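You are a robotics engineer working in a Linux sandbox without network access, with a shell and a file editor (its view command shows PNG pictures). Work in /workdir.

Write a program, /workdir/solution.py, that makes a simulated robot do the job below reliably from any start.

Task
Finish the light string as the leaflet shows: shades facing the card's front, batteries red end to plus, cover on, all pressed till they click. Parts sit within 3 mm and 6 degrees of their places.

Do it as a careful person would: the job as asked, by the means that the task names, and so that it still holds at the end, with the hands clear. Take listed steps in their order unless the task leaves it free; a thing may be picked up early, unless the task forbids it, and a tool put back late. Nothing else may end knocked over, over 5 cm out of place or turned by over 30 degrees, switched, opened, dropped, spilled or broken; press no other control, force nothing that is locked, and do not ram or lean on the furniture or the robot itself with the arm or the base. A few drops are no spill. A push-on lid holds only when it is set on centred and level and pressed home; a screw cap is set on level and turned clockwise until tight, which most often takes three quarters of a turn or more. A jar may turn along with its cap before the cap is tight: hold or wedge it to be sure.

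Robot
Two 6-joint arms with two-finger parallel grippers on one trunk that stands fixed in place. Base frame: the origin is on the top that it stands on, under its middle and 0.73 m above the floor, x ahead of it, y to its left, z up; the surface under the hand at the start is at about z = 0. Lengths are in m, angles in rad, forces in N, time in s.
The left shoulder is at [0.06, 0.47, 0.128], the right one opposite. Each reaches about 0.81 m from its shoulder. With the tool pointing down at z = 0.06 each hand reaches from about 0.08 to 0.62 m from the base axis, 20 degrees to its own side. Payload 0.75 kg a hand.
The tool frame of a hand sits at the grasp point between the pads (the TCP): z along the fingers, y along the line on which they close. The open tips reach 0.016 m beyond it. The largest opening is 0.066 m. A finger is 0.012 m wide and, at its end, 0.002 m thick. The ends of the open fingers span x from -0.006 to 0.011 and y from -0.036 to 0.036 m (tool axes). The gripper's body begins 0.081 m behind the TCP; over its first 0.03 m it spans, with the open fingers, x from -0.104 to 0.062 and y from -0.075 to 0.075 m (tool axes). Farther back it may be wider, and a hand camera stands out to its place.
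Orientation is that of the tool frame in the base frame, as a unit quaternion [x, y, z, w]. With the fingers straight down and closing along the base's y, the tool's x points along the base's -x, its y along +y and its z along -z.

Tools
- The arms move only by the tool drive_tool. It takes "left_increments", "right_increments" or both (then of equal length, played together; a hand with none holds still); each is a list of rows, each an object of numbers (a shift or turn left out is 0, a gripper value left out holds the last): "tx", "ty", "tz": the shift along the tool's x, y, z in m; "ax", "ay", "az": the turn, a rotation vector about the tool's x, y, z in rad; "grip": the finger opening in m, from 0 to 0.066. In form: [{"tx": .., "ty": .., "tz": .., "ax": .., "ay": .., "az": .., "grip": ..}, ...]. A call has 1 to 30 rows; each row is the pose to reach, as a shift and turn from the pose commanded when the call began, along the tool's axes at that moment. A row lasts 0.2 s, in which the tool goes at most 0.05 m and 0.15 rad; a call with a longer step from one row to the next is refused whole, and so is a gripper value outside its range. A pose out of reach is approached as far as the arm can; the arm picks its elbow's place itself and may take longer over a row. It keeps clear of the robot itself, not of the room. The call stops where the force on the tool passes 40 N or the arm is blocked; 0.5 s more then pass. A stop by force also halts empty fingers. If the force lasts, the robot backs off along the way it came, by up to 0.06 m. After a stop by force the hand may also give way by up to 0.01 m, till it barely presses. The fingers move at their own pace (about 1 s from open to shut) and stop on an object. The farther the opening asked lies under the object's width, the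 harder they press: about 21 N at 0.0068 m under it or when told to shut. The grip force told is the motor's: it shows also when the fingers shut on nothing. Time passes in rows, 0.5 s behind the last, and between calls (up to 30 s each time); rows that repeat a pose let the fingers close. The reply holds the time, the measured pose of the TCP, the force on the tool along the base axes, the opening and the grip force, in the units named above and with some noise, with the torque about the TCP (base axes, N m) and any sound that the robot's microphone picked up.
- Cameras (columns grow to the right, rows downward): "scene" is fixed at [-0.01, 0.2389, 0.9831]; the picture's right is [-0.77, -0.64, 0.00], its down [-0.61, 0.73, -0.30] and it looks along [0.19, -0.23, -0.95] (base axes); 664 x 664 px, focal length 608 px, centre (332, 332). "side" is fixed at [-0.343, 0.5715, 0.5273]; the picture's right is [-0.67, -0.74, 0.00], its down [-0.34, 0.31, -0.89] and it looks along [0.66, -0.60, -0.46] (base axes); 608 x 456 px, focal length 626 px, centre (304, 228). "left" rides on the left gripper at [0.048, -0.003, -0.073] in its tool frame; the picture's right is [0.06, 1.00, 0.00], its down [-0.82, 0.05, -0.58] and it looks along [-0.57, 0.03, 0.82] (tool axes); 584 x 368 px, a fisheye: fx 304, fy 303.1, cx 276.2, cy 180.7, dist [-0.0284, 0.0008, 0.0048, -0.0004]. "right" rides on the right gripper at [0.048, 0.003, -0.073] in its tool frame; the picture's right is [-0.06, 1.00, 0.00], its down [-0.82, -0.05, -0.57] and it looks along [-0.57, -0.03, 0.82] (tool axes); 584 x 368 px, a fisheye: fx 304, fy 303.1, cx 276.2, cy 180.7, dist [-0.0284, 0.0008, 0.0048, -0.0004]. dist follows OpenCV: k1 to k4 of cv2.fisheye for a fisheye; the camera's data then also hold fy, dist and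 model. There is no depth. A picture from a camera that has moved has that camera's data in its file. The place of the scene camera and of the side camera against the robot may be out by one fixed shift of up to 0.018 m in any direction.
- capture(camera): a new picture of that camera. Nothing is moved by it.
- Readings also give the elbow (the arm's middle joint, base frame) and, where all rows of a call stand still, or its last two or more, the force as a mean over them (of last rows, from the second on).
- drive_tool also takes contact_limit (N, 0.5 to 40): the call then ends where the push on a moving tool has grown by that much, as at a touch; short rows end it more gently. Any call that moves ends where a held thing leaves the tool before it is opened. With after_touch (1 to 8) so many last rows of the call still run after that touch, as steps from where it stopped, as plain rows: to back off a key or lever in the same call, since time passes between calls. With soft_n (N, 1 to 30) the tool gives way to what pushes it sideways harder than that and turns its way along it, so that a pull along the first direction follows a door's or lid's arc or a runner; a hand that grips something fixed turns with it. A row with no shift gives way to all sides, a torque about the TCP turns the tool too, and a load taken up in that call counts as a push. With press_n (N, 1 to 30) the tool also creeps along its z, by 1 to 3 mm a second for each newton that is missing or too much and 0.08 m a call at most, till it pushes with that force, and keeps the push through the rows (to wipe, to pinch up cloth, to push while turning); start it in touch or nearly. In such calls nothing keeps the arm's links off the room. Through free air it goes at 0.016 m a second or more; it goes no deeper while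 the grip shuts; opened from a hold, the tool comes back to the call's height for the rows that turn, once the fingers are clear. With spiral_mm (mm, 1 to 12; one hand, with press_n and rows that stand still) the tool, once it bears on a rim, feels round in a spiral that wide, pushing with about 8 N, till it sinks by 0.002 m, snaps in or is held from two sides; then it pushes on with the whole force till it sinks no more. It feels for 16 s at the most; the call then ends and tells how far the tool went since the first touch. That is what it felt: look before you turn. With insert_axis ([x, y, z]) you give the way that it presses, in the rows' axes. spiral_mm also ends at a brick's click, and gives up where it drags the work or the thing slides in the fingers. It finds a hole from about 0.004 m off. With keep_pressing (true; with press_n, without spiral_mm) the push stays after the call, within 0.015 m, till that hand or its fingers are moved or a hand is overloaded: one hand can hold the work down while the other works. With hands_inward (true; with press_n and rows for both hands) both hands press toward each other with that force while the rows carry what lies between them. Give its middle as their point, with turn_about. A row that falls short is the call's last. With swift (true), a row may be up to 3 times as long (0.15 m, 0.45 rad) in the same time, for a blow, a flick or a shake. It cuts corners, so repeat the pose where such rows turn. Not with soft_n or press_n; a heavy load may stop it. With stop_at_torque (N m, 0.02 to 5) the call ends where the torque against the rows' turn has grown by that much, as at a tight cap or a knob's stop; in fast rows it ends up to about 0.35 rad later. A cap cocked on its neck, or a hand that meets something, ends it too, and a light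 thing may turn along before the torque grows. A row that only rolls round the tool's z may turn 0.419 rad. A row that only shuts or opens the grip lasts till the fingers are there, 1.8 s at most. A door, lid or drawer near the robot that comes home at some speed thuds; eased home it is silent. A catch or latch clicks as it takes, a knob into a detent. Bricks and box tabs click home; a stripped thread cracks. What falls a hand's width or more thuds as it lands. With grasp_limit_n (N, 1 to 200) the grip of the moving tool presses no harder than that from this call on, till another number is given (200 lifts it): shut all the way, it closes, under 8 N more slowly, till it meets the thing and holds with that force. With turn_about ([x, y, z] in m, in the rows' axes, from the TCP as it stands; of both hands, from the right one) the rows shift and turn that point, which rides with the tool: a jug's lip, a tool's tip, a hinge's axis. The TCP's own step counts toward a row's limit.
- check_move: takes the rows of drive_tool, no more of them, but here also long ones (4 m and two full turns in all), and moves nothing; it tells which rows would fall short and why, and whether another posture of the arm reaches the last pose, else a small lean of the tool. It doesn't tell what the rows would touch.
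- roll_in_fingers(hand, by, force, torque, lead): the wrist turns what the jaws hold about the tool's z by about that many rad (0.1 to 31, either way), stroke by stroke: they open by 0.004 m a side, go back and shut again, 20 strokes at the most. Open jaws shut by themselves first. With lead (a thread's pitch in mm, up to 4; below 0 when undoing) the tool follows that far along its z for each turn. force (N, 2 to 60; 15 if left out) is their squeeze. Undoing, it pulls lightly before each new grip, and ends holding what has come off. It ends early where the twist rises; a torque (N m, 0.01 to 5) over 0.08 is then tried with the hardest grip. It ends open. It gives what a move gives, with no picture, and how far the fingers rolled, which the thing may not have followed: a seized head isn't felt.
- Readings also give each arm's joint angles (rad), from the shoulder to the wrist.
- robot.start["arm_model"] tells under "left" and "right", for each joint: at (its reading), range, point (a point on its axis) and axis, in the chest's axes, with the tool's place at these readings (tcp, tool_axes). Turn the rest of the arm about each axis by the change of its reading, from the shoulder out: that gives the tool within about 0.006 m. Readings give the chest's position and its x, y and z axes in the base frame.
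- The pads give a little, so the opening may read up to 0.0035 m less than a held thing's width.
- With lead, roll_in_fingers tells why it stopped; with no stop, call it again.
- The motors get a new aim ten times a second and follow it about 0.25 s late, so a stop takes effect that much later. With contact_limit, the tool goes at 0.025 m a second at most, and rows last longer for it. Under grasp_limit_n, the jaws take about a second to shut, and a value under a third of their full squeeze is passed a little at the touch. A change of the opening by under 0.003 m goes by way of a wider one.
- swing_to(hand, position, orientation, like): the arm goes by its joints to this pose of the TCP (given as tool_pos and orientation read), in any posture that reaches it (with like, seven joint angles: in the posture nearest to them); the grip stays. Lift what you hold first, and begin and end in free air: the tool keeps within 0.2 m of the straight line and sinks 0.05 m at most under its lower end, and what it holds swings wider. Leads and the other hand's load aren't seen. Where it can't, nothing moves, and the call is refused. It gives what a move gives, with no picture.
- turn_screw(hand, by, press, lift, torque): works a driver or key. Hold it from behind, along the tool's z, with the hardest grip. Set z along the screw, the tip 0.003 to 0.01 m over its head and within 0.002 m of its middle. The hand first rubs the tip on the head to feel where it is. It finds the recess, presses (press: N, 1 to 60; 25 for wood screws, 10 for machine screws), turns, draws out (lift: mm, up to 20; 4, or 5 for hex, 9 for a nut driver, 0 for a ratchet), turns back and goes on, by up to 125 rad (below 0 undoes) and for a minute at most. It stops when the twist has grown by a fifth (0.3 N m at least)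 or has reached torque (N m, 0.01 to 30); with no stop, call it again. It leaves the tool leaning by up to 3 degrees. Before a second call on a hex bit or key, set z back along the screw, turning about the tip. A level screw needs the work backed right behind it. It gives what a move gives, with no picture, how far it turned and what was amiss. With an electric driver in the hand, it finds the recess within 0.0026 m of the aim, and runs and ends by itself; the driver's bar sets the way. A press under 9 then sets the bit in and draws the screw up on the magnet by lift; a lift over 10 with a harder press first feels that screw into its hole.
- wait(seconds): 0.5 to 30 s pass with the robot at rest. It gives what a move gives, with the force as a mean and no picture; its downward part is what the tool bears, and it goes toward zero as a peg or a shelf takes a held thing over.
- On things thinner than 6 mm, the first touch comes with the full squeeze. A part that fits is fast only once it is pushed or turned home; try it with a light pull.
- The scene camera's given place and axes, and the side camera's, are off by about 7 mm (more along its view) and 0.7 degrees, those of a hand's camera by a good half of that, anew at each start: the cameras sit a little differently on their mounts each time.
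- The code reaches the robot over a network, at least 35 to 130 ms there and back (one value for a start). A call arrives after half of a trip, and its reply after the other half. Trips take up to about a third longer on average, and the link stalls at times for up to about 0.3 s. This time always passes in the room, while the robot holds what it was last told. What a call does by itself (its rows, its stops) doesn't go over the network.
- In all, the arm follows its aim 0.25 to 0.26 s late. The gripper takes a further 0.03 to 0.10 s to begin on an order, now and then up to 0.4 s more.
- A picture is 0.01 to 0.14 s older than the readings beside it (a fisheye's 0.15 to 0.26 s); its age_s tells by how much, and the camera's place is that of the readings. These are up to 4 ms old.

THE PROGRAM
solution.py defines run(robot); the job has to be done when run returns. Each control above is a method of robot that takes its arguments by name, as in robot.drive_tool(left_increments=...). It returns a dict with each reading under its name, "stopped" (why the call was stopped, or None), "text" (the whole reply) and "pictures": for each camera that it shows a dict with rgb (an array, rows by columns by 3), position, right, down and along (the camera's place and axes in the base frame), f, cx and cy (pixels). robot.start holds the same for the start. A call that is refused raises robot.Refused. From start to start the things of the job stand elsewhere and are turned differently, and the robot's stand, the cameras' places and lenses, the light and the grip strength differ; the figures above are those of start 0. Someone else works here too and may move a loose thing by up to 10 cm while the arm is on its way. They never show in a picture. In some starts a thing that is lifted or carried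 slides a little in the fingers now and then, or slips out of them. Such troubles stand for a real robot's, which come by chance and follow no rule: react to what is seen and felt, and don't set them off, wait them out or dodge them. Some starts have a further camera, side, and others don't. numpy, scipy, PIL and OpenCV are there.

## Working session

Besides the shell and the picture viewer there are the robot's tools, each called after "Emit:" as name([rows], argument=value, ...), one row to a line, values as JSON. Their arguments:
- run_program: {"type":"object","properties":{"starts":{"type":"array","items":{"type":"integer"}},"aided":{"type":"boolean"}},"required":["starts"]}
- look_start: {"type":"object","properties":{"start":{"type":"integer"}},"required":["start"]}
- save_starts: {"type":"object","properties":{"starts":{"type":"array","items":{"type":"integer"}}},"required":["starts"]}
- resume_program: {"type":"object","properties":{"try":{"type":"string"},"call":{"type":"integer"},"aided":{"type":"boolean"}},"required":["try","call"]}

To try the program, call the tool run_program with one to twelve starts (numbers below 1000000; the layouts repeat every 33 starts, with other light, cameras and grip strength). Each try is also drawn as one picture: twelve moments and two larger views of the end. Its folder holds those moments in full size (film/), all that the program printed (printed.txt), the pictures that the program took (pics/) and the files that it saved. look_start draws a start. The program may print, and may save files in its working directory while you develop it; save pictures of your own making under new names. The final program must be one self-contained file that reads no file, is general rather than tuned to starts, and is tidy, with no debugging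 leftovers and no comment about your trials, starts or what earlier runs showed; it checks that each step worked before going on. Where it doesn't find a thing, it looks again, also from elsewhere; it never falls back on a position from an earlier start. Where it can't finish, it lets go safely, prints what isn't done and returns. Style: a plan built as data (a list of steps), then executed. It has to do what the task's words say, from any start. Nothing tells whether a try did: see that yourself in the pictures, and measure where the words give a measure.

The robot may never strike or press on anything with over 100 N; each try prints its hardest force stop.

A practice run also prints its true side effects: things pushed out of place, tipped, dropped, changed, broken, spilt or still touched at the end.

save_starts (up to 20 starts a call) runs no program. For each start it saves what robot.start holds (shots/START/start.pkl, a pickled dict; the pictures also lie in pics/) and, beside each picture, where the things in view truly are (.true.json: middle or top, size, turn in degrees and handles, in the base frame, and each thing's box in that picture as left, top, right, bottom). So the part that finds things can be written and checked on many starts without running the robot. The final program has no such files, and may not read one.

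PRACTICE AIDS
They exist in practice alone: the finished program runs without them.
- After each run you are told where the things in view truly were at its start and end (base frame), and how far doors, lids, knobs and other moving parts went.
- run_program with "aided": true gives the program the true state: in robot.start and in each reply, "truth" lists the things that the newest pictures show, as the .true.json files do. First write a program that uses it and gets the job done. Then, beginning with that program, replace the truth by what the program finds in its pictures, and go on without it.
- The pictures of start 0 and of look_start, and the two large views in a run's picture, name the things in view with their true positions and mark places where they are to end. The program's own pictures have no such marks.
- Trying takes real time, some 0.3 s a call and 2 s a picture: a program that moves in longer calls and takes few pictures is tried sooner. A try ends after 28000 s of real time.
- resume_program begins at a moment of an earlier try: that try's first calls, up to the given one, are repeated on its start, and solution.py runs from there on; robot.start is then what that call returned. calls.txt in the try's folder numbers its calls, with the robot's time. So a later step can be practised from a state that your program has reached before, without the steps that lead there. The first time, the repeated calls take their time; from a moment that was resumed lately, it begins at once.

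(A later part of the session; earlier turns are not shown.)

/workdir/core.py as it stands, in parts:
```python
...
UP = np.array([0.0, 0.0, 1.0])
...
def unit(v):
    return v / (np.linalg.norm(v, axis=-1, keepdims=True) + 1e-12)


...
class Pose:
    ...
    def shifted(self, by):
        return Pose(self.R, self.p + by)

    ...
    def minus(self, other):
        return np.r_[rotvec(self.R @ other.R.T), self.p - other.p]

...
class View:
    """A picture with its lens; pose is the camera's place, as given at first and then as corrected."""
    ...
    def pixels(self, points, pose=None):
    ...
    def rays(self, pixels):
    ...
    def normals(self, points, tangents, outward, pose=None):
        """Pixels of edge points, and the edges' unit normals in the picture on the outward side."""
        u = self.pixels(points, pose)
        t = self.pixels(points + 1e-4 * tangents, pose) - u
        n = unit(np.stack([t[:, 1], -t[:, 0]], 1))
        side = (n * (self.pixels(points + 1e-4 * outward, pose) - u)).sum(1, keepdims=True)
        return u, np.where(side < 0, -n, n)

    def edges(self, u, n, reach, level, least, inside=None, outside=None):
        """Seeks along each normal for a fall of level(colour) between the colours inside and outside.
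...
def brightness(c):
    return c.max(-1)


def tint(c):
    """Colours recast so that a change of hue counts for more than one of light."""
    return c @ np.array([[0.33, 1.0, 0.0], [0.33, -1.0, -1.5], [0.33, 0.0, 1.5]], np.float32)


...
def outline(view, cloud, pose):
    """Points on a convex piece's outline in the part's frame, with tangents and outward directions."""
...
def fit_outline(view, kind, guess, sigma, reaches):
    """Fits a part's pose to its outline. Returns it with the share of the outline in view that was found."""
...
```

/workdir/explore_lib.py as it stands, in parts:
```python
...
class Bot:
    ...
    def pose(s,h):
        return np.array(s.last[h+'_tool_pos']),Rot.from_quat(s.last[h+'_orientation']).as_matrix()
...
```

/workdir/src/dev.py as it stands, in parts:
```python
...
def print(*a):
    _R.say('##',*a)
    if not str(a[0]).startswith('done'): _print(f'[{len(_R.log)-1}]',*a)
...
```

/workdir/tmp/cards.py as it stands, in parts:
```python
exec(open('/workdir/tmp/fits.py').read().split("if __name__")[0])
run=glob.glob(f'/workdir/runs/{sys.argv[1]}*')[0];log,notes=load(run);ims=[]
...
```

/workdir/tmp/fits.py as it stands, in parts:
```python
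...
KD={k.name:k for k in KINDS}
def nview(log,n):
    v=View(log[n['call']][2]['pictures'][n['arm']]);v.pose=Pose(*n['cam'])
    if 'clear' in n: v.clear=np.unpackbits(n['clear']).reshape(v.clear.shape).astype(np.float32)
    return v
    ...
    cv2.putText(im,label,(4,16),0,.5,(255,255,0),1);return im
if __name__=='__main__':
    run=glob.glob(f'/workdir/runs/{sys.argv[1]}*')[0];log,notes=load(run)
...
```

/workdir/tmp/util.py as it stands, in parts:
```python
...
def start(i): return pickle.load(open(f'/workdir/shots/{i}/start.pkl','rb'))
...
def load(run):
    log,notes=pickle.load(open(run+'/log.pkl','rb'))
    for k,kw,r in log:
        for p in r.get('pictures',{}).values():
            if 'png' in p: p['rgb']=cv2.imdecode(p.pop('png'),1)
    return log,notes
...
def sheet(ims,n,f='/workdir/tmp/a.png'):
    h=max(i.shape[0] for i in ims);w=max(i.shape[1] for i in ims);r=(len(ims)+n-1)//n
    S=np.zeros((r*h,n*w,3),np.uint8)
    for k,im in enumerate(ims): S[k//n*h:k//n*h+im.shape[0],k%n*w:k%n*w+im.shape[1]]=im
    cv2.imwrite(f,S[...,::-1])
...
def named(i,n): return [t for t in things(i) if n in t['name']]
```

```bash
cd /workdir && cat > tmp/shape.py <<'EOF'
exec(open('/workdir/tmp/fits.py').read().split("if __name__")[0])
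from collections import defaultdict
D=defaultdict(list);INS=defaultdict(list)
for run in [r for a in sys.argv[1:] for r in sorted(glob.glob(f'/workdir/runs/{a}*'))]:
    log,notes=load(run)
    for n in notes:
        if n['t']!='fit' or n['share']<.5: continue
        k=KD[n['kind']];v=nview(log,n);p=Pose(*n['pose']);g=Pose(*n['guess'])
        if n['by']=='inspect': INS[k.name].append(p.minus(g)*1000)
        ref=g if n['by']=='inspect' else p
        for j,(cl,test) in enumerate(k.pieces):
            P,T,O=outline(v,cl,p);u,nn=v.normals(p@P,T@p.R.T,O@p.R.T)
            f,w=v.edges(u,nn,3,tint,4 if k.faint else 6,inside=test);f,nn=f[w>0],nn[w>0]
            if not len(f): continue
            r=v.rays(f);t=v.rays(f+np.c_[-nn[:,1],nn[:,0]]*.5)-r;N=unit(np.cross(r,t));N*=np.sign(((v.rays(f+nn)-r)*N).sum(1))[:,None]
            Nl=N@ref.R;h=N@(v.pose.p-ref.p)
            D[k.name,j,n['by']].append(np.c_[Nl,h,(Nl@cl.T).max(1),np.full(len(h),n['call'])])
pickle.dump(dict(D),open('/workdir/tmp/shape.pkl','wb'))
bins=np.arange(-50,51,10)
print(' '*30,bins)
for key in sorted(D):
    if key[0] in('battery','cover'): continue
    A=np.vstack(D[key]);phi=np.degrees(np.arcsin(A[:,2]));e=(A[:,3]-A[:,4])*1000
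    print('%-9s %d %-13s n%3d'%(*key,len(D[key])),' '.join('%5.2f'%np.median(e[abs(phi-b)<5]) if (abs(phi-b)<5).sum()>8 else '    .' for b in bins))
for k in INS: print(k,len(INS[k]),np.mean(INS[k],0),np.std(INS[k],0))
EOF
python3 tmp/shape.py 010 011
```

```text
                               [-50 -40 -30 -20 -10   0  10  20  30  40  50]
cauldron  0 <genexpr>     n  5     .     . -0.81     . -0.42 -0.12  0.21  0.16  0.15  0.22     .
cauldron  0 inspect       n  4     .     .  2.43  2.15  1.09  0.13  0.13 -0.57 -1.24 -1.74 -1.91
cauldron  0 locate        n 14     .     . -0.69 -0.32 -0.41 -0.09  0.20  0.20  0.15  0.32     .
cauldron  0 measure_load  n 11     .     .     .  0.00  0.07 -0.15     .     .  0.40  0.26     .
cauldron  1 <genexpr>     n  5     .     .  0.13  0.07  0.04 -0.02 -0.21 -0.36 -0.42 -0.29     .
cauldron  1 inspect       n  4     .  2.71  2.30  1.65     .  0.33     . -1.28 -1.98 -2.51 -2.66
cauldron  1 locate        n 14     .  0.28  0.23  0.17  0.14  0.08 -0.09 -0.24 -0.32 -0.18     .
cauldron  1 measure_load  n 11     .     . -0.06 -0.02  0.08 -0.50 -0.17 -0.14 -0.16 -0.06     .
ghost     0 <genexpr>     n  6     .     .  0.22  0.00 -0.06 -0.57 -0.50 -0.39  0.16  0.29     .
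ghost     0 inspect       n  8     .     .  2.04  1.27  0.41 -0.75 -0.54 -0.76 -0.28 -0.17 -0.24
ghost     0 locate        n 16     .     . -0.07 -0.10 -0.20 -0.85 -0.63 -0.58 -0.05  0.15 -0.02
ghost     0 measure_load  n 19     .     .     .  0.04  0.00 -0.06     . -0.33  0.09 -0.01 -0.03
pumpkin   0 <genexpr>     n  6     .     .  0.28  0.22 -0.00 -0.32 -0.10 -0.08  0.19  0.71     .
pumpkin   0 inspect       n  9     .     .  0.25  1.24  0.33  0.15  0.29 -0.06  0.14  0.42  0.70
pumpkin   0 locate        n 47     .     .  0.33  0.08 -0.07 -0.35 -0.11 -0.06  0.20  0.74     .
pumpkin   0 measure_load  n 20     .     .     .  0.00  0.08 -0.13     . -0.50 -0.06  0.24     .
pumpkin   1 <genexpr>     n  6     .     .     .     .     . -0.05 -0.46 -0.66     . -0.93     .
pumpkin   1 inspect       n  9     .     .     .     .     . -0.08     .     .     . -1.60     .
pumpkin   1 locate        n 47     .  0.44  0.46  0.40 -0.67 -0.04 -0.40 -0.59 -0.80 -0.88     .
pumpkin   1 measure_load  n 20     .     . -0.06  0.03  0.14 -0.10 -0.13 -0.08 -0.02 -0.01     .
pumpkin 9 [  0.25 -13.1   -0.76  -1.28   0.01   1.81] [2.39 9.01 3.46 0.29 0.09 0.4 ]
ghost 8 [ 0.08 28.3   2.56 -1.85  0.01 -0.21] [ 2.59  7.9  15.86  0.52  0.13  0.6 ]
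cauldron 4 [ -7.69 -12.23   0.77  -2.39  -0.31  -0.74] [2.41 3.13 1.72 0.31 0.16 0.48]
battery 13 [-4.51  0.04 10.06  0.13  1.55 -2.99] [1.2  0.06 2.18 0.06 0.12 0.44]
```

```bash
cd /workdir && cat > tmp/shape2.py <<'EOF'
exec(open('/workdir/tmp/fits.py').read().split("if __name__")[0])
from collections import defaultdict
D=defaultdict(list);DZ=float(sys.argv[1])
for run in [r for a in sys.argv[2:] for r in sorted(glob.glob(f'/workdir/runs/{a}*'))]:
    log,notes=load(run);seats=[];fm={}
    for n in notes:
        if n['t']=='fit' and n['by']=='inspect' and n['kind'] not in('battery','cover'): seats.append((n['call'],KD[n['kind']],Pose(*n['guess']).shifted(UP*DZ)))
    for n in notes:
        if n['t']!='card' or not n['arm'] or n['count']<100: continue
        v=nview(log,n);v.clear=(cv2.erode(((brightness(v.rgb)>30)|(tint(v.rgb)[...,1:].max(-1)>9)).astype(np.uint8),np.ones((1,1)))*0+1).astype(np.float32)
        for call,k,ref in seats:
            u=v.pixels(ref.p+UP*.02)
            if call>n['call'] or np.linalg.norm(ref.p-v.pose.p)>.2 or not(60<u[0]<520 and 30<u[1]<330): continue
            p,sh=fit_outline(v,k,ref,[.02,.02,.05,.002,.002,.004],(10,6,3,2))
            if sh<.55: continue
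            for j,(cl,test) in enumerate(k.pieces):
                P,T,O=outline(v,cl,p);u,nn=v.normals(p@P,T@p.R.T,O@p.R.T)
                f,w=v.edges(u,nn,4,tint,4 if k.faint else 6,inside=test);f,nn=f[w>0],nn[w>0]
                if not len(f): continue
                r=v.rays(f);t=v.rays(f+np.c_[-nn[:,1],nn[:,0]]*.5)-r;N=unit(np.cross(r,t));N*=np.sign(((v.rays(f+nn)-r)*N).sum(1))[:,None]
                D[k.name,j].append(np.c_[N@ref.R,N@(v.pose.p-ref.p),(N@ref.R@cl.T).max(1)])
pickle.dump(dict(D),open('/workdir/tmp/shape2.pkl','wb'))
bins=np.arange(-55,56,5)
print(' '*16,' '.join('%5d'%b for b in bins))
for key in sorted(D):
    A=np.vstack(D[key]);phi=np.degrees(np.arcsin(A[:,2]));e=(A[:,3]-A[:,4])*1000
    print('%-9s %d n%3d'%(*key,len(D[key])),' '.join('%5.2f'%np.median(e[abs(phi-b)<2.5]) if (abs(phi-b)<2.5).sum()>8 else '    .' for b in bins))
    print('            h   ',' '.join('%5.1f'%np.median(A[:,3][abs(phi-b)<2.5]*1000) if (abs(phi-b)<2.5).sum()>8 else '    .' for b in bins))
    print('            mad ',' '.join('%5.2f'%np.median(abs(e[abs(phi-b)<2.5]-np.median(e[abs(phi-b)<2.5]))) if (abs(phi-b)<2.5).sum()>8 else '    .' for b in bins))
EOF
python3 tmp/shape2.py -.002 010 011
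rm -f tmp/a.png; python3 - <<'EOF'
exec(open('/workdir/tmp/util.py').read())
ims=[]
for i in (0,4,8,14,20,26):
    s=start(i)
    if 'side' not in s['pictures']: continue
    v=View(s['pictures']['side'])
    for nm in('pumpkin','ghost','cauldron','cover'):
        c=[t for t in named(i,nm)];t=min(c,key=lambda t:np.linalg.norm(t['centre']-v.pose.p));u=v.pixels(np.array(t['centre'])).astype(int)
        im=np.pad(v.rgb,((60,60),(60,60),(0,0)))[max(u[1]+15,0):u[1]+105,max(u[0]+15,0):u[0]+105]
        if im.shape[:2]==(90,90): ims.append(cv2.resize((im*1.3).clip(0,255).astype(np.uint8),None,fx=4,fy=4,interpolation=cv2.INTER_CUBIC))
sheet(ims[:12],4)
EOF
```

```text
                   -55   -50   -45   -40   -35   -30   -25   -20   -15   -10    -5     0     5    10    15    20    25    30    35    40    45    50    55
cauldron  0 n 15     .     .     .     .     .  1.32  1.57     .  0.73  0.83  0.35  0.12  0.42  0.45  0.33  0.15  0.01 -0.16     . -0.50 -0.63     .     .
            h        .     .     .     .     .  12.5  13.9     .  15.9  16.9  17.6  18.9  20.1  23.4  25.6  27.9  29.8  31.1     .  33.6  34.7     .     .
            mad      .     .     .     .     .  0.15  0.09     .  0.07  0.27  0.07  0.11  0.16  0.10  0.08  0.06  0.07  0.06     .  0.08  0.14     .     .
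cauldron  1 n 15     .     .     .     .  1.40     .     .  0.85  0.78  0.59  0.44  0.28  0.02 -0.19 -0.42 -0.61 -0.76 -0.90     .     . -1.24     .     .
            h        .     .     .     .  -5.6     .     .   4.7   5.9   9.0  11.9  14.6  16.9  19.7  22.2  24.1  26.3  27.7     .     .  32.2     .     .
            mad      .     .     .     .  0.09     .     .  0.03  0.05  0.06  0.05  0.05  0.06  0.05  0.05  0.04  0.05  0.04     .     .  0.03     .     .
ghost     0 n 12     .     .     .     .     .  1.19  0.84  0.48  0.13  0.06  0.09  0.04 -0.60 -0.21 -0.22 -0.13  0.31  0.77  1.00  1.08  1.11  1.31     .
            h        .     .     .     .     .  16.8  17.1  17.4  17.5  17.8  18.0  18.0  17.4  20.5  23.5  24.7  27.6  30.9  33.1  34.9  36.7  38.1     .
            mad      .     .     .     .     .  0.15  0.09  0.18  0.06  0.05  0.09  0.09  0.33  0.11  0.11  0.13  0.13  0.12  0.10  0.12  0.11  0.08     .
pumpkin   0 n 25     .     .     .     . -0.55 -0.49 -0.31  0.72  0.59  0.37  0.07  0.08  0.31  0.61  0.59  0.61  0.84  1.11  1.42  1.76  2.05  2.15     .
            h        .     .     .     .  10.0  11.1  12.6  15.2  16.3  17.2  18.5  20.0  21.5  23.0  24.7  25.8  27.3  28.7  30.0  31.2  32.3  32.8     .
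            mad      .     .     .     .  0.17  0.28  0.60  0.72  0.19  0.35  0.23  0.16  0.14  0.17  0.15  0.13  0.19  0.14  0.20  0.18  0.18  0.15     .
pumpkin   1 n 25     .     .     .     .  0.27  0.32     .     .     .     .     . -0.03 -0.27 -0.10     . -0.31 -0.20 -0.32 -0.24 -0.25 -0.22     .     .
            h        .     .     .     . -14.9 -13.0     .     .     .     .     .   3.7   5.8   8.6     .  15.9  18.3  22.1  24.9  26.9  29.1     .     .
            mad      .     .     .     .  0.09  0.11     .     .     .     .     .  0.19  0.14  0.23     .  0.21  0.19  0.20  0.09  0.09  0.05     .     .
```

View /workdir/tmp/a.png

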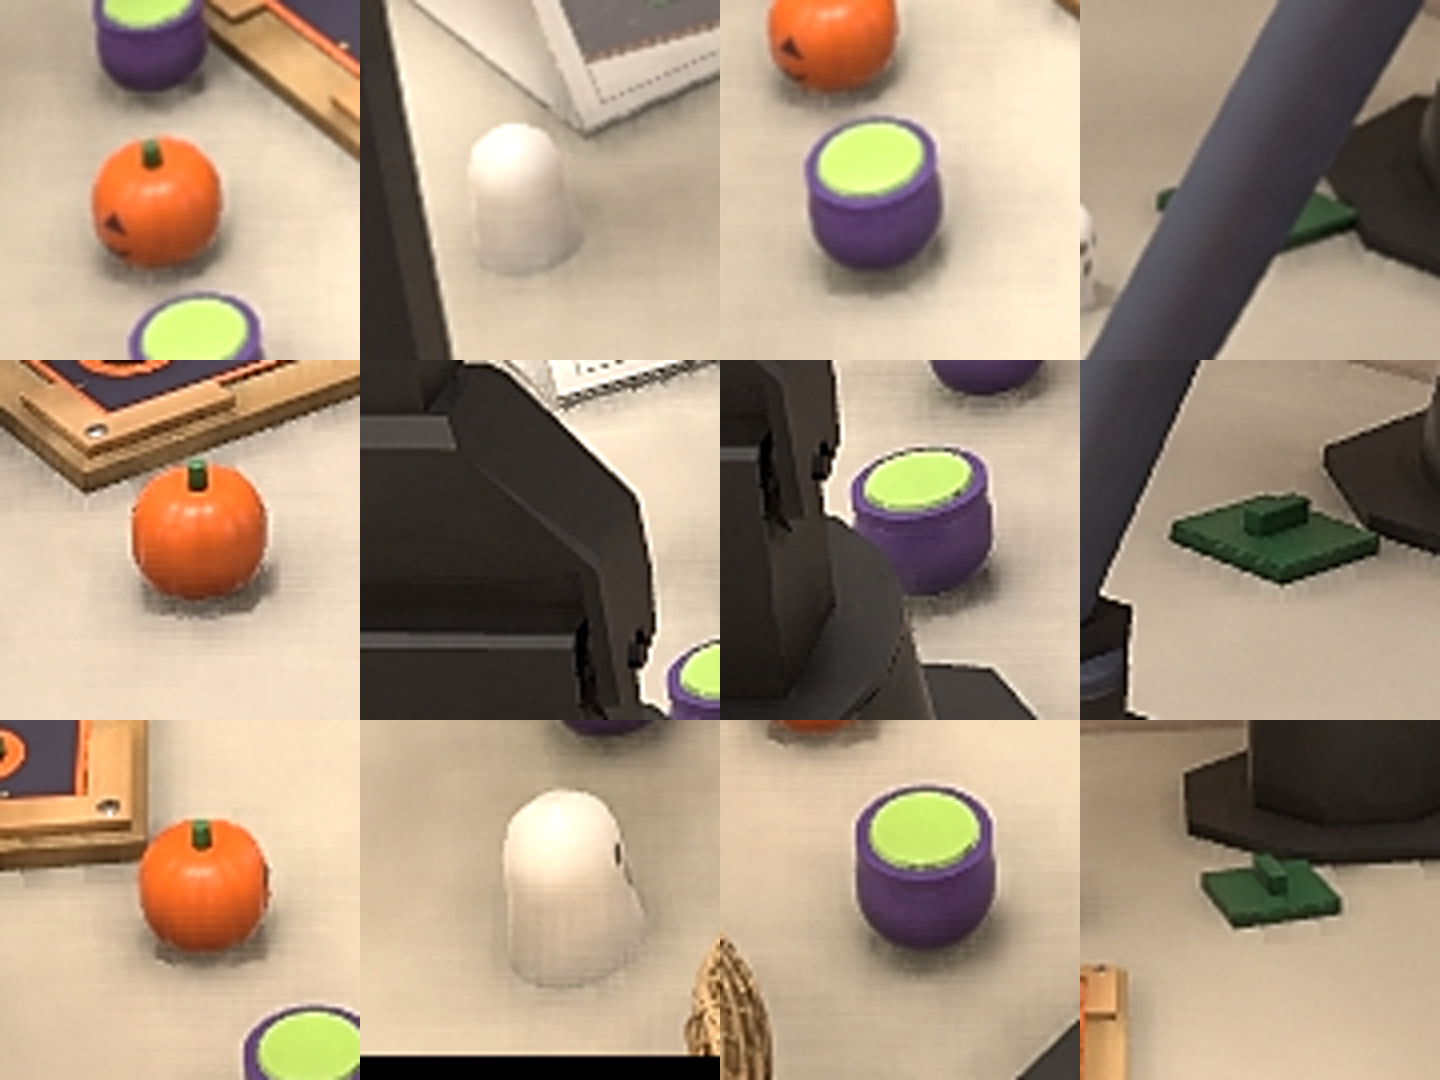

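```bash
cd /workdir && cat > tmp/q.py <<'EOF'
exec(open('/workdir/tmp/util.py').read())
from scipy.optimize import least_squares
D=pickle.load(open('tmp/shape2.pkl','rb'))
def sup(prof,A): 
    P=np.array(prof);return (np.hypot(A[:,0],A[:,1])[:,None]*P[:,0]+A[:,2:3]*P[:,1]).max(1)
def rep(prof,A):
    phi=np.degrees(np.arcsin(A[:,2]));e=A[:,3]*1000-sup(prof,A)
    print(' '.join('%5.2f'%np.median(e[abs(phi-b)<2.5]) if (abs(phi-b)<2.5).sum()>8 else '    .' for b in np.arange(-35,56,5)))
A=np.vstack(D['pumpkin',0]);B=A[A[:,2]>-.3]
pk=lambda x:[(x[0]*np.cos(a)**x[3],x[1]+x[2]*np.sign(a)*abs(np.sin(a))**x[3]) for a in np.linspace(-1.1,1.3,21)]
r=least_squares(lambda x:np.r_[B[:,3]*1000-sup(pk(x),B),(x[1]-x[2])*.5],[20,16,16,.85],loss='cauchy',f_scale=.2);print(np.round(r.x,3).tolist());rep(pk(r.x),A)
A=np.vstack(D['pumpkin',1]);rep([(2.8,31.7),(2.6,38.8)],A)
A=np.vstack(D['cauldron',0]);rep([(12,0),(14.6,2),(17,5.5),(18.5,10),(19,15),(18.5,29),(18.3,30.5)],A)
A=np.vstack(D['cauldron',1]);rep([(14.7,30.3),(14.7,30.5)],A)
A=np.vstack(D['ghost',0]);rep([(17.9,0),(16.4,8),(15.7,20)]+[(15.1*np.cos(a),30.5+15.1*np.sin(a)) for a in np.linspace(0.1,.9,8)]+[(5,44)],A)
EOF
python3 tmp/q.py
```

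```text
[19.978, 15.85, 20.065, 0.855]
-2.10 -1.79 -1.39 -0.06  0.04 -0.05 -0.18 -0.12  0.09  0.25  0.07 -0.04 -0.08 -0.02 -0.01  0.04  0.01 -0.04     .
 0.46  0.50     .     .     .     .     .  0.06 -0.15  0.03     . -0.14 -0.02 -0.13 -0.05 -0.05 -0.01     .     .
    .  0.81  0.86     .  0.26  0.31  0.08 -0.09 -0.08  0.18  0.23  0.19  0.18  0.15     .  0.09  0.07     .     .
 0.15     .     .  0.02  0.01 -0.00 -0.01 -0.02 -0.06 -0.05 -0.07 -0.04  0.02  0.04     .     .  0.28     .     .
    .  1.26  0.92  0.57  0.22  0.15  0.17  0.12 -0.49 -0.15 -0.36 -0.41 -0.16  0.16  0.24  0.20  0.07  0.21     .
```

```bash
cd /workdir; ls; wc -l src/*; cat build.sh; cat src/a_geom.py src/b_view.py
```

```text
build.sh
card0.py
core.py
exp
explore_lib.py
pics
runs
shots
solution.py
src
start0
tmp
vis0.py
   84 src/a_geom.py
  141 src/b_view.py
   69 src/c_card.py
  287 src/d_arm.py
   76 src/dev.py
  173 src/e_parts.py
  137 src/f_room.py
  436 src/g_job.py
   52 src/h_plan.py
 1455 total
#!/bin/bash
cd /workdir; cat src/[a-z]_*.py > core.py
if [ -n "$1" ]; then cat core.py src/dev.py $1 > solution.py; else cp core.py solution.py; fi
python3 -c "import ast;ast.parse(open('/workdir/solution.py').read())"
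"""Assemble the light string: shades on their bulbs, batteries in the box, cover on top.

All places are kept in a world frame that is tied to the card and lies close to the base frame.
The hands' readings are corrected by what their cameras see of the card and of their own fingers.
"""
from dataclasses import dataclass
from itertools import islice, product

import cv2
import numpy as np
from scipy.spatial.transform import Rotation

UP = np.array([0.0, 0.0, 1.0])
DOWN = np.diag([-1.0, 1.0, -1.0])  # tool axes with the fingers down and the camera on the robot's side


class Trouble(Exception):
    """A step did not work out."""


# ---------------------------------------------------------------- geometry

def turn(vector):
    return cv2.Rodrigues(np.asarray(vector, float))[0]


def rotvec(matrix):
    return Rotation.from_matrix(matrix).as_rotvec()


def wrap(angle, period=2 * np.pi):
    return (angle + period / 2) % period - period / 2


def unit(v):
    return v / (np.linalg.norm(v, axis=-1, keepdims=True) + 1e-12)


def heading(v):
    return np.arctan2(v[1], v[0])


def flat(angle):
    """Level unit vectors with these headings."""
    return np.stack([np.cos(angle), np.sin(angle), np.zeros_like(angle)], -1)


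@dataclass
class Pose:
    R: np.ndarray
    p: np.ndarray

    def __matmul__(self, other):
        if isinstance(other, Pose):
            return Pose(self.R @ other.R, self.R @ other.p + self.p)
        return np.asarray(other) @ self.R.T + self.p

    def inv(self):
        return Pose(self.R.T, -self.R.T @ self.p)

    def shifted(self, by):
        return Pose(self.R, self.p + by)

    def nudged(self, x):
        """Turned by x[:3] about its own origin and shifted by x[3:], both in the outer frame's axes."""
        return Pose(turn(x[:3]) @ self.R, self.p + x[3:])

    def minus(self, other):
        return np.r_[rotvec(self.R @ other.R.T), self.p - other.p]

    @property
    def yaw(self):
        return heading(self.R[:, 1]) - np.pi / 2


def upright(p, yaw=0.0):
    return Pose(turn(UP * yaw), np.array(p, float))


def hanging(p, yaw=0.0, pitch=0.0):
    """A tool pose with the fingers down; a positive pitch swings the wrist toward the camera's side."""
    return Pose(turn(UP * yaw) @ DOWN @ turn([0, -pitch, 0]), np.array(p, float))


# ---------------------------------------------------------------- pictures

class View:
    """A picture with its lens; pose is the camera's place, as given at first and then as corrected."""

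    def __init__(self, picture):
        self.rgb = picture["rgb"].astype(np.float32)
        self.f = np.array([picture["f"], picture.get("fy", picture["f"])])
        self.c = np.array([picture["cx"], picture["cy"]])
        self.dist = np.array(picture["dist"]) if picture.get("model") == "fisheye" else None
        u, _, vt = np.linalg.svd(np.array([picture[k] for k in ("right", "down", "along")], float).T)
        self.given = self.pose = Pose(u @ vt, np.array(picture["position"], float))
        self.clear = np.ones(self.rgb.shape[:2], np.float32)  # 0 where something is in the way

    def bend(self, angle):
        a, k = angle * angle, self.dist
        return 1 + a * (k[0] + a * (k[1] + a * (k[2] + a * k[3])))

    def pixels(self, points, pose=None):
        pose = pose or self.pose
        x = (np.asarray(points) - pose.p) @ pose.R
        if self.dist is None:
            return x[..., :2] / np.maximum(x[..., 2:], 1e-3) * self.f + self.c
        r = np.hypot(x[..., 0], x[..., 1]) + 1e-12
        angle = np.minimum(np.arctan2(r, x[..., 2]), 1.7)
        return x[..., :2] * (angle * self.bend(angle) / r)[..., None] * self.f + self.c

    def rays(self, pixels):
        m = (np.asarray(pixels, float) - self.c) / self.f
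        if self.dist is None:
            return unit(np.concatenate([m, np.ones_like(m[..., :1])], -1)) @ self.pose.R.T
        angle = bent = np.linalg.norm(m, axis=-1, keepdims=True) + 1e-12
        for _ in range(5):
            angle = bent / self.bend(angle)
        return np.concatenate([m * np.sin(angle) / bent, np.cos(angle)], -1) @ self.pose.R.T

    def on_level(self, pixels, z):
        d = self.rays(pixels)
        return self.pose.p + d * (z - self.pose.p[2]) / np.minimum(d[..., 2:], -1e-3)

    def sample(self, pixels, image=None):
        at = np.asarray(pixels, np.float32)
        grid = at.reshape(at.shape[0], -1, 2)
        out = cv2.remap(self.rgb if image is None else image, grid[..., 0], grid[..., 1], cv2.INTER_LINEAR)
        return out.reshape(at.shape[:-1] + out.shape[2:])

    def shows(self, pixels):
        return self.sample(pixels, self.clear) > 0.99

    def hide(self, points):
        """Marks what lies behind a convex thing with these points as not shown."""
        hull = cv2.convexHull(self.pixels(points).clip(-3000, 3000).round().astype(np.int32))
        cv2.fillConvexPoly(self.clear, hull, 0)
        cv2.polylines(self.clear, [hull], True, 0, 3)

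    def from_above(self, middle, half, cell):
        """A level square around a point as seen from straight above: its points, their colours, and which are seen."""
        ticks = np.arange(-round(half / cell), round(half / cell) + 1) * cell
        points = np.stack(np.meshgrid(ticks, ticks, [0.0], indexing="ij"), -1)[:, :, 0] + middle
        at = self.pixels(points)
        return points, self.sample(at, cv2.GaussianBlur(self.rgb, (0, 0), 0.8)), self.shows(at)

    def normals(self, points, tangents, outward, pose=None):
        """Pixels of edge points, and the edges' unit normals in the picture on the outward side."""
        u = self.pixels(points, pose)
        t = self.pixels(points + 1e-4 * tangents, pose) - u
        n = unit(np.stack([t[:, 1], -t[:, 0]], 1))
        side = (n * (self.pixels(points + 1e-4 * outward, pose) - u)).sum(1, keepdims=True)
        return u, np.where(side < 0, -n, n)

    def edges(self, u, n, reach, level, least, inside=None, outside=None):
        """Seeks along each normal for a fall of level(colour) between the colours inside and outside.

        Returns the places found and their weights, which are 0 where there is no such edge.
        """
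        s = np.arange(-reach - 2.5, reach + 2.6, 0.5)
        at = u[:, None] + s[None, :, None] * n[:, None]
        colour = self.sample(at)
        v = level(colour)
        fall = np.zeros(v.shape[:2], np.float32)
        step = v[:, :-4] - v[:, 4:]
        fall[:, 2:-2] = step if step.ndim == 2 else np.linalg.norm(step, axis=-1)
        clear = self.shows(at)
        ok = np.zeros(fall.shape, bool)
        ok[:, 5:-5] = clear[:, :-10] & clear[:, 10:] & (fall[:, 5:-5] >= np.maximum(fall[:, 4:-6], fall[:, 6:-4]))
        if inside:
            ok[:, 5:-5] &= inside(colour)[:, 1:-9]
        if outside:
            ok[:, 5:-5] &= outside(colour)[:, 10:]
        score = np.where(ok & (fall > least), np.minimum(fall, 4 * least) + 0.01 * fall, 0)
        j = (score * np.exp(-0.5 * (s / reach) ** 2)).argmax(1).clip(3, len(s) - 4)
        i = np.arange(len(j))
        near = np.arange(-3, 4)
        w = (fall[i[:, None], j[:, None] + near] - 0.5 * fall[i, j][:, None]).clip(0)
        offset = s[j] + 0.5 * (w @ near) / (w.sum(1) + 1e-9)
        return u + n * offset[:, None], (score[i, j] > 0).astype(float)


def refine(pose, residuals, prior, sigma, scale, rounds=5):
    """Robust Gauss-Newton on a pose; prior and sigma hold it where the residuals (pixels, about scale) say little.

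    Returns the pose, the residuals there, and the information matrix of the residuals alone.
    """
    hold = scale / np.asarray(sigma, float)
    for _ in range(rounds):
        e = residuals(pose)
        J = np.stack([(residuals(pose.nudged(d)) - e) / 1e-5 for d in 1e-5 * np.eye(6)], 1)
        w = 1 / (1 + (e / scale) ** 2)
        info = J.T @ (J * w[:, None])
        pose = pose.nudged(-np.linalg.solve(info + np.diag(hold ** 2), J.T @ (w * e) + hold ** 2 * pose.minus(prior)))
    return pose, residuals(pose), info


def brightness(c):
    return c.max(-1)


def tint(c):
    """Colours recast so that a change of hue counts for more than one of light."""
    return c @ np.array([[0.33, 1.0, 0.0], [0.33, -1.0, -1.5], [0.33, 0.0, 1.5]], np.float32)


def colour_test(red, blue, light):
    """A test for colours whose red/green and blue/green ratios and brightness lie in these ranges."""
    def test(c):
        g = c[..., 1] + 1
        values = ((c[..., 0] + 1) / g, (c[..., 2] + 1) / g, brightness(c))
        return np.all([(v > low) & (v < high) for v, (low, high) in zip(values, (red, blue, light))], 0)
    return test


is_navy = colour_test((0.9, 1.45), (0.97, 1.42), (15, 135))
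is_orange = colour_test((1.55, 9), (0, 0.85), (40, 256))
is_white = colour_test((0.87, 1.35), (0.72, 1.08), (50, 256))
is_purple = colour_test((1.15, 2.2), (1.32, 3), (18, 256))
is_lime = colour_test((0.7, 1.02), (0.2, 0.75), (55, 256))
is_green = colour_test((0.3, 0.93), (0.3, 1.0), (12, 125))
is_blue = colour_test((0.2, 0.93), (1.17, 3), (22, 256))
is_red = colour_test((2.4, 20), (0.45, 1.5), (25, 256))
```

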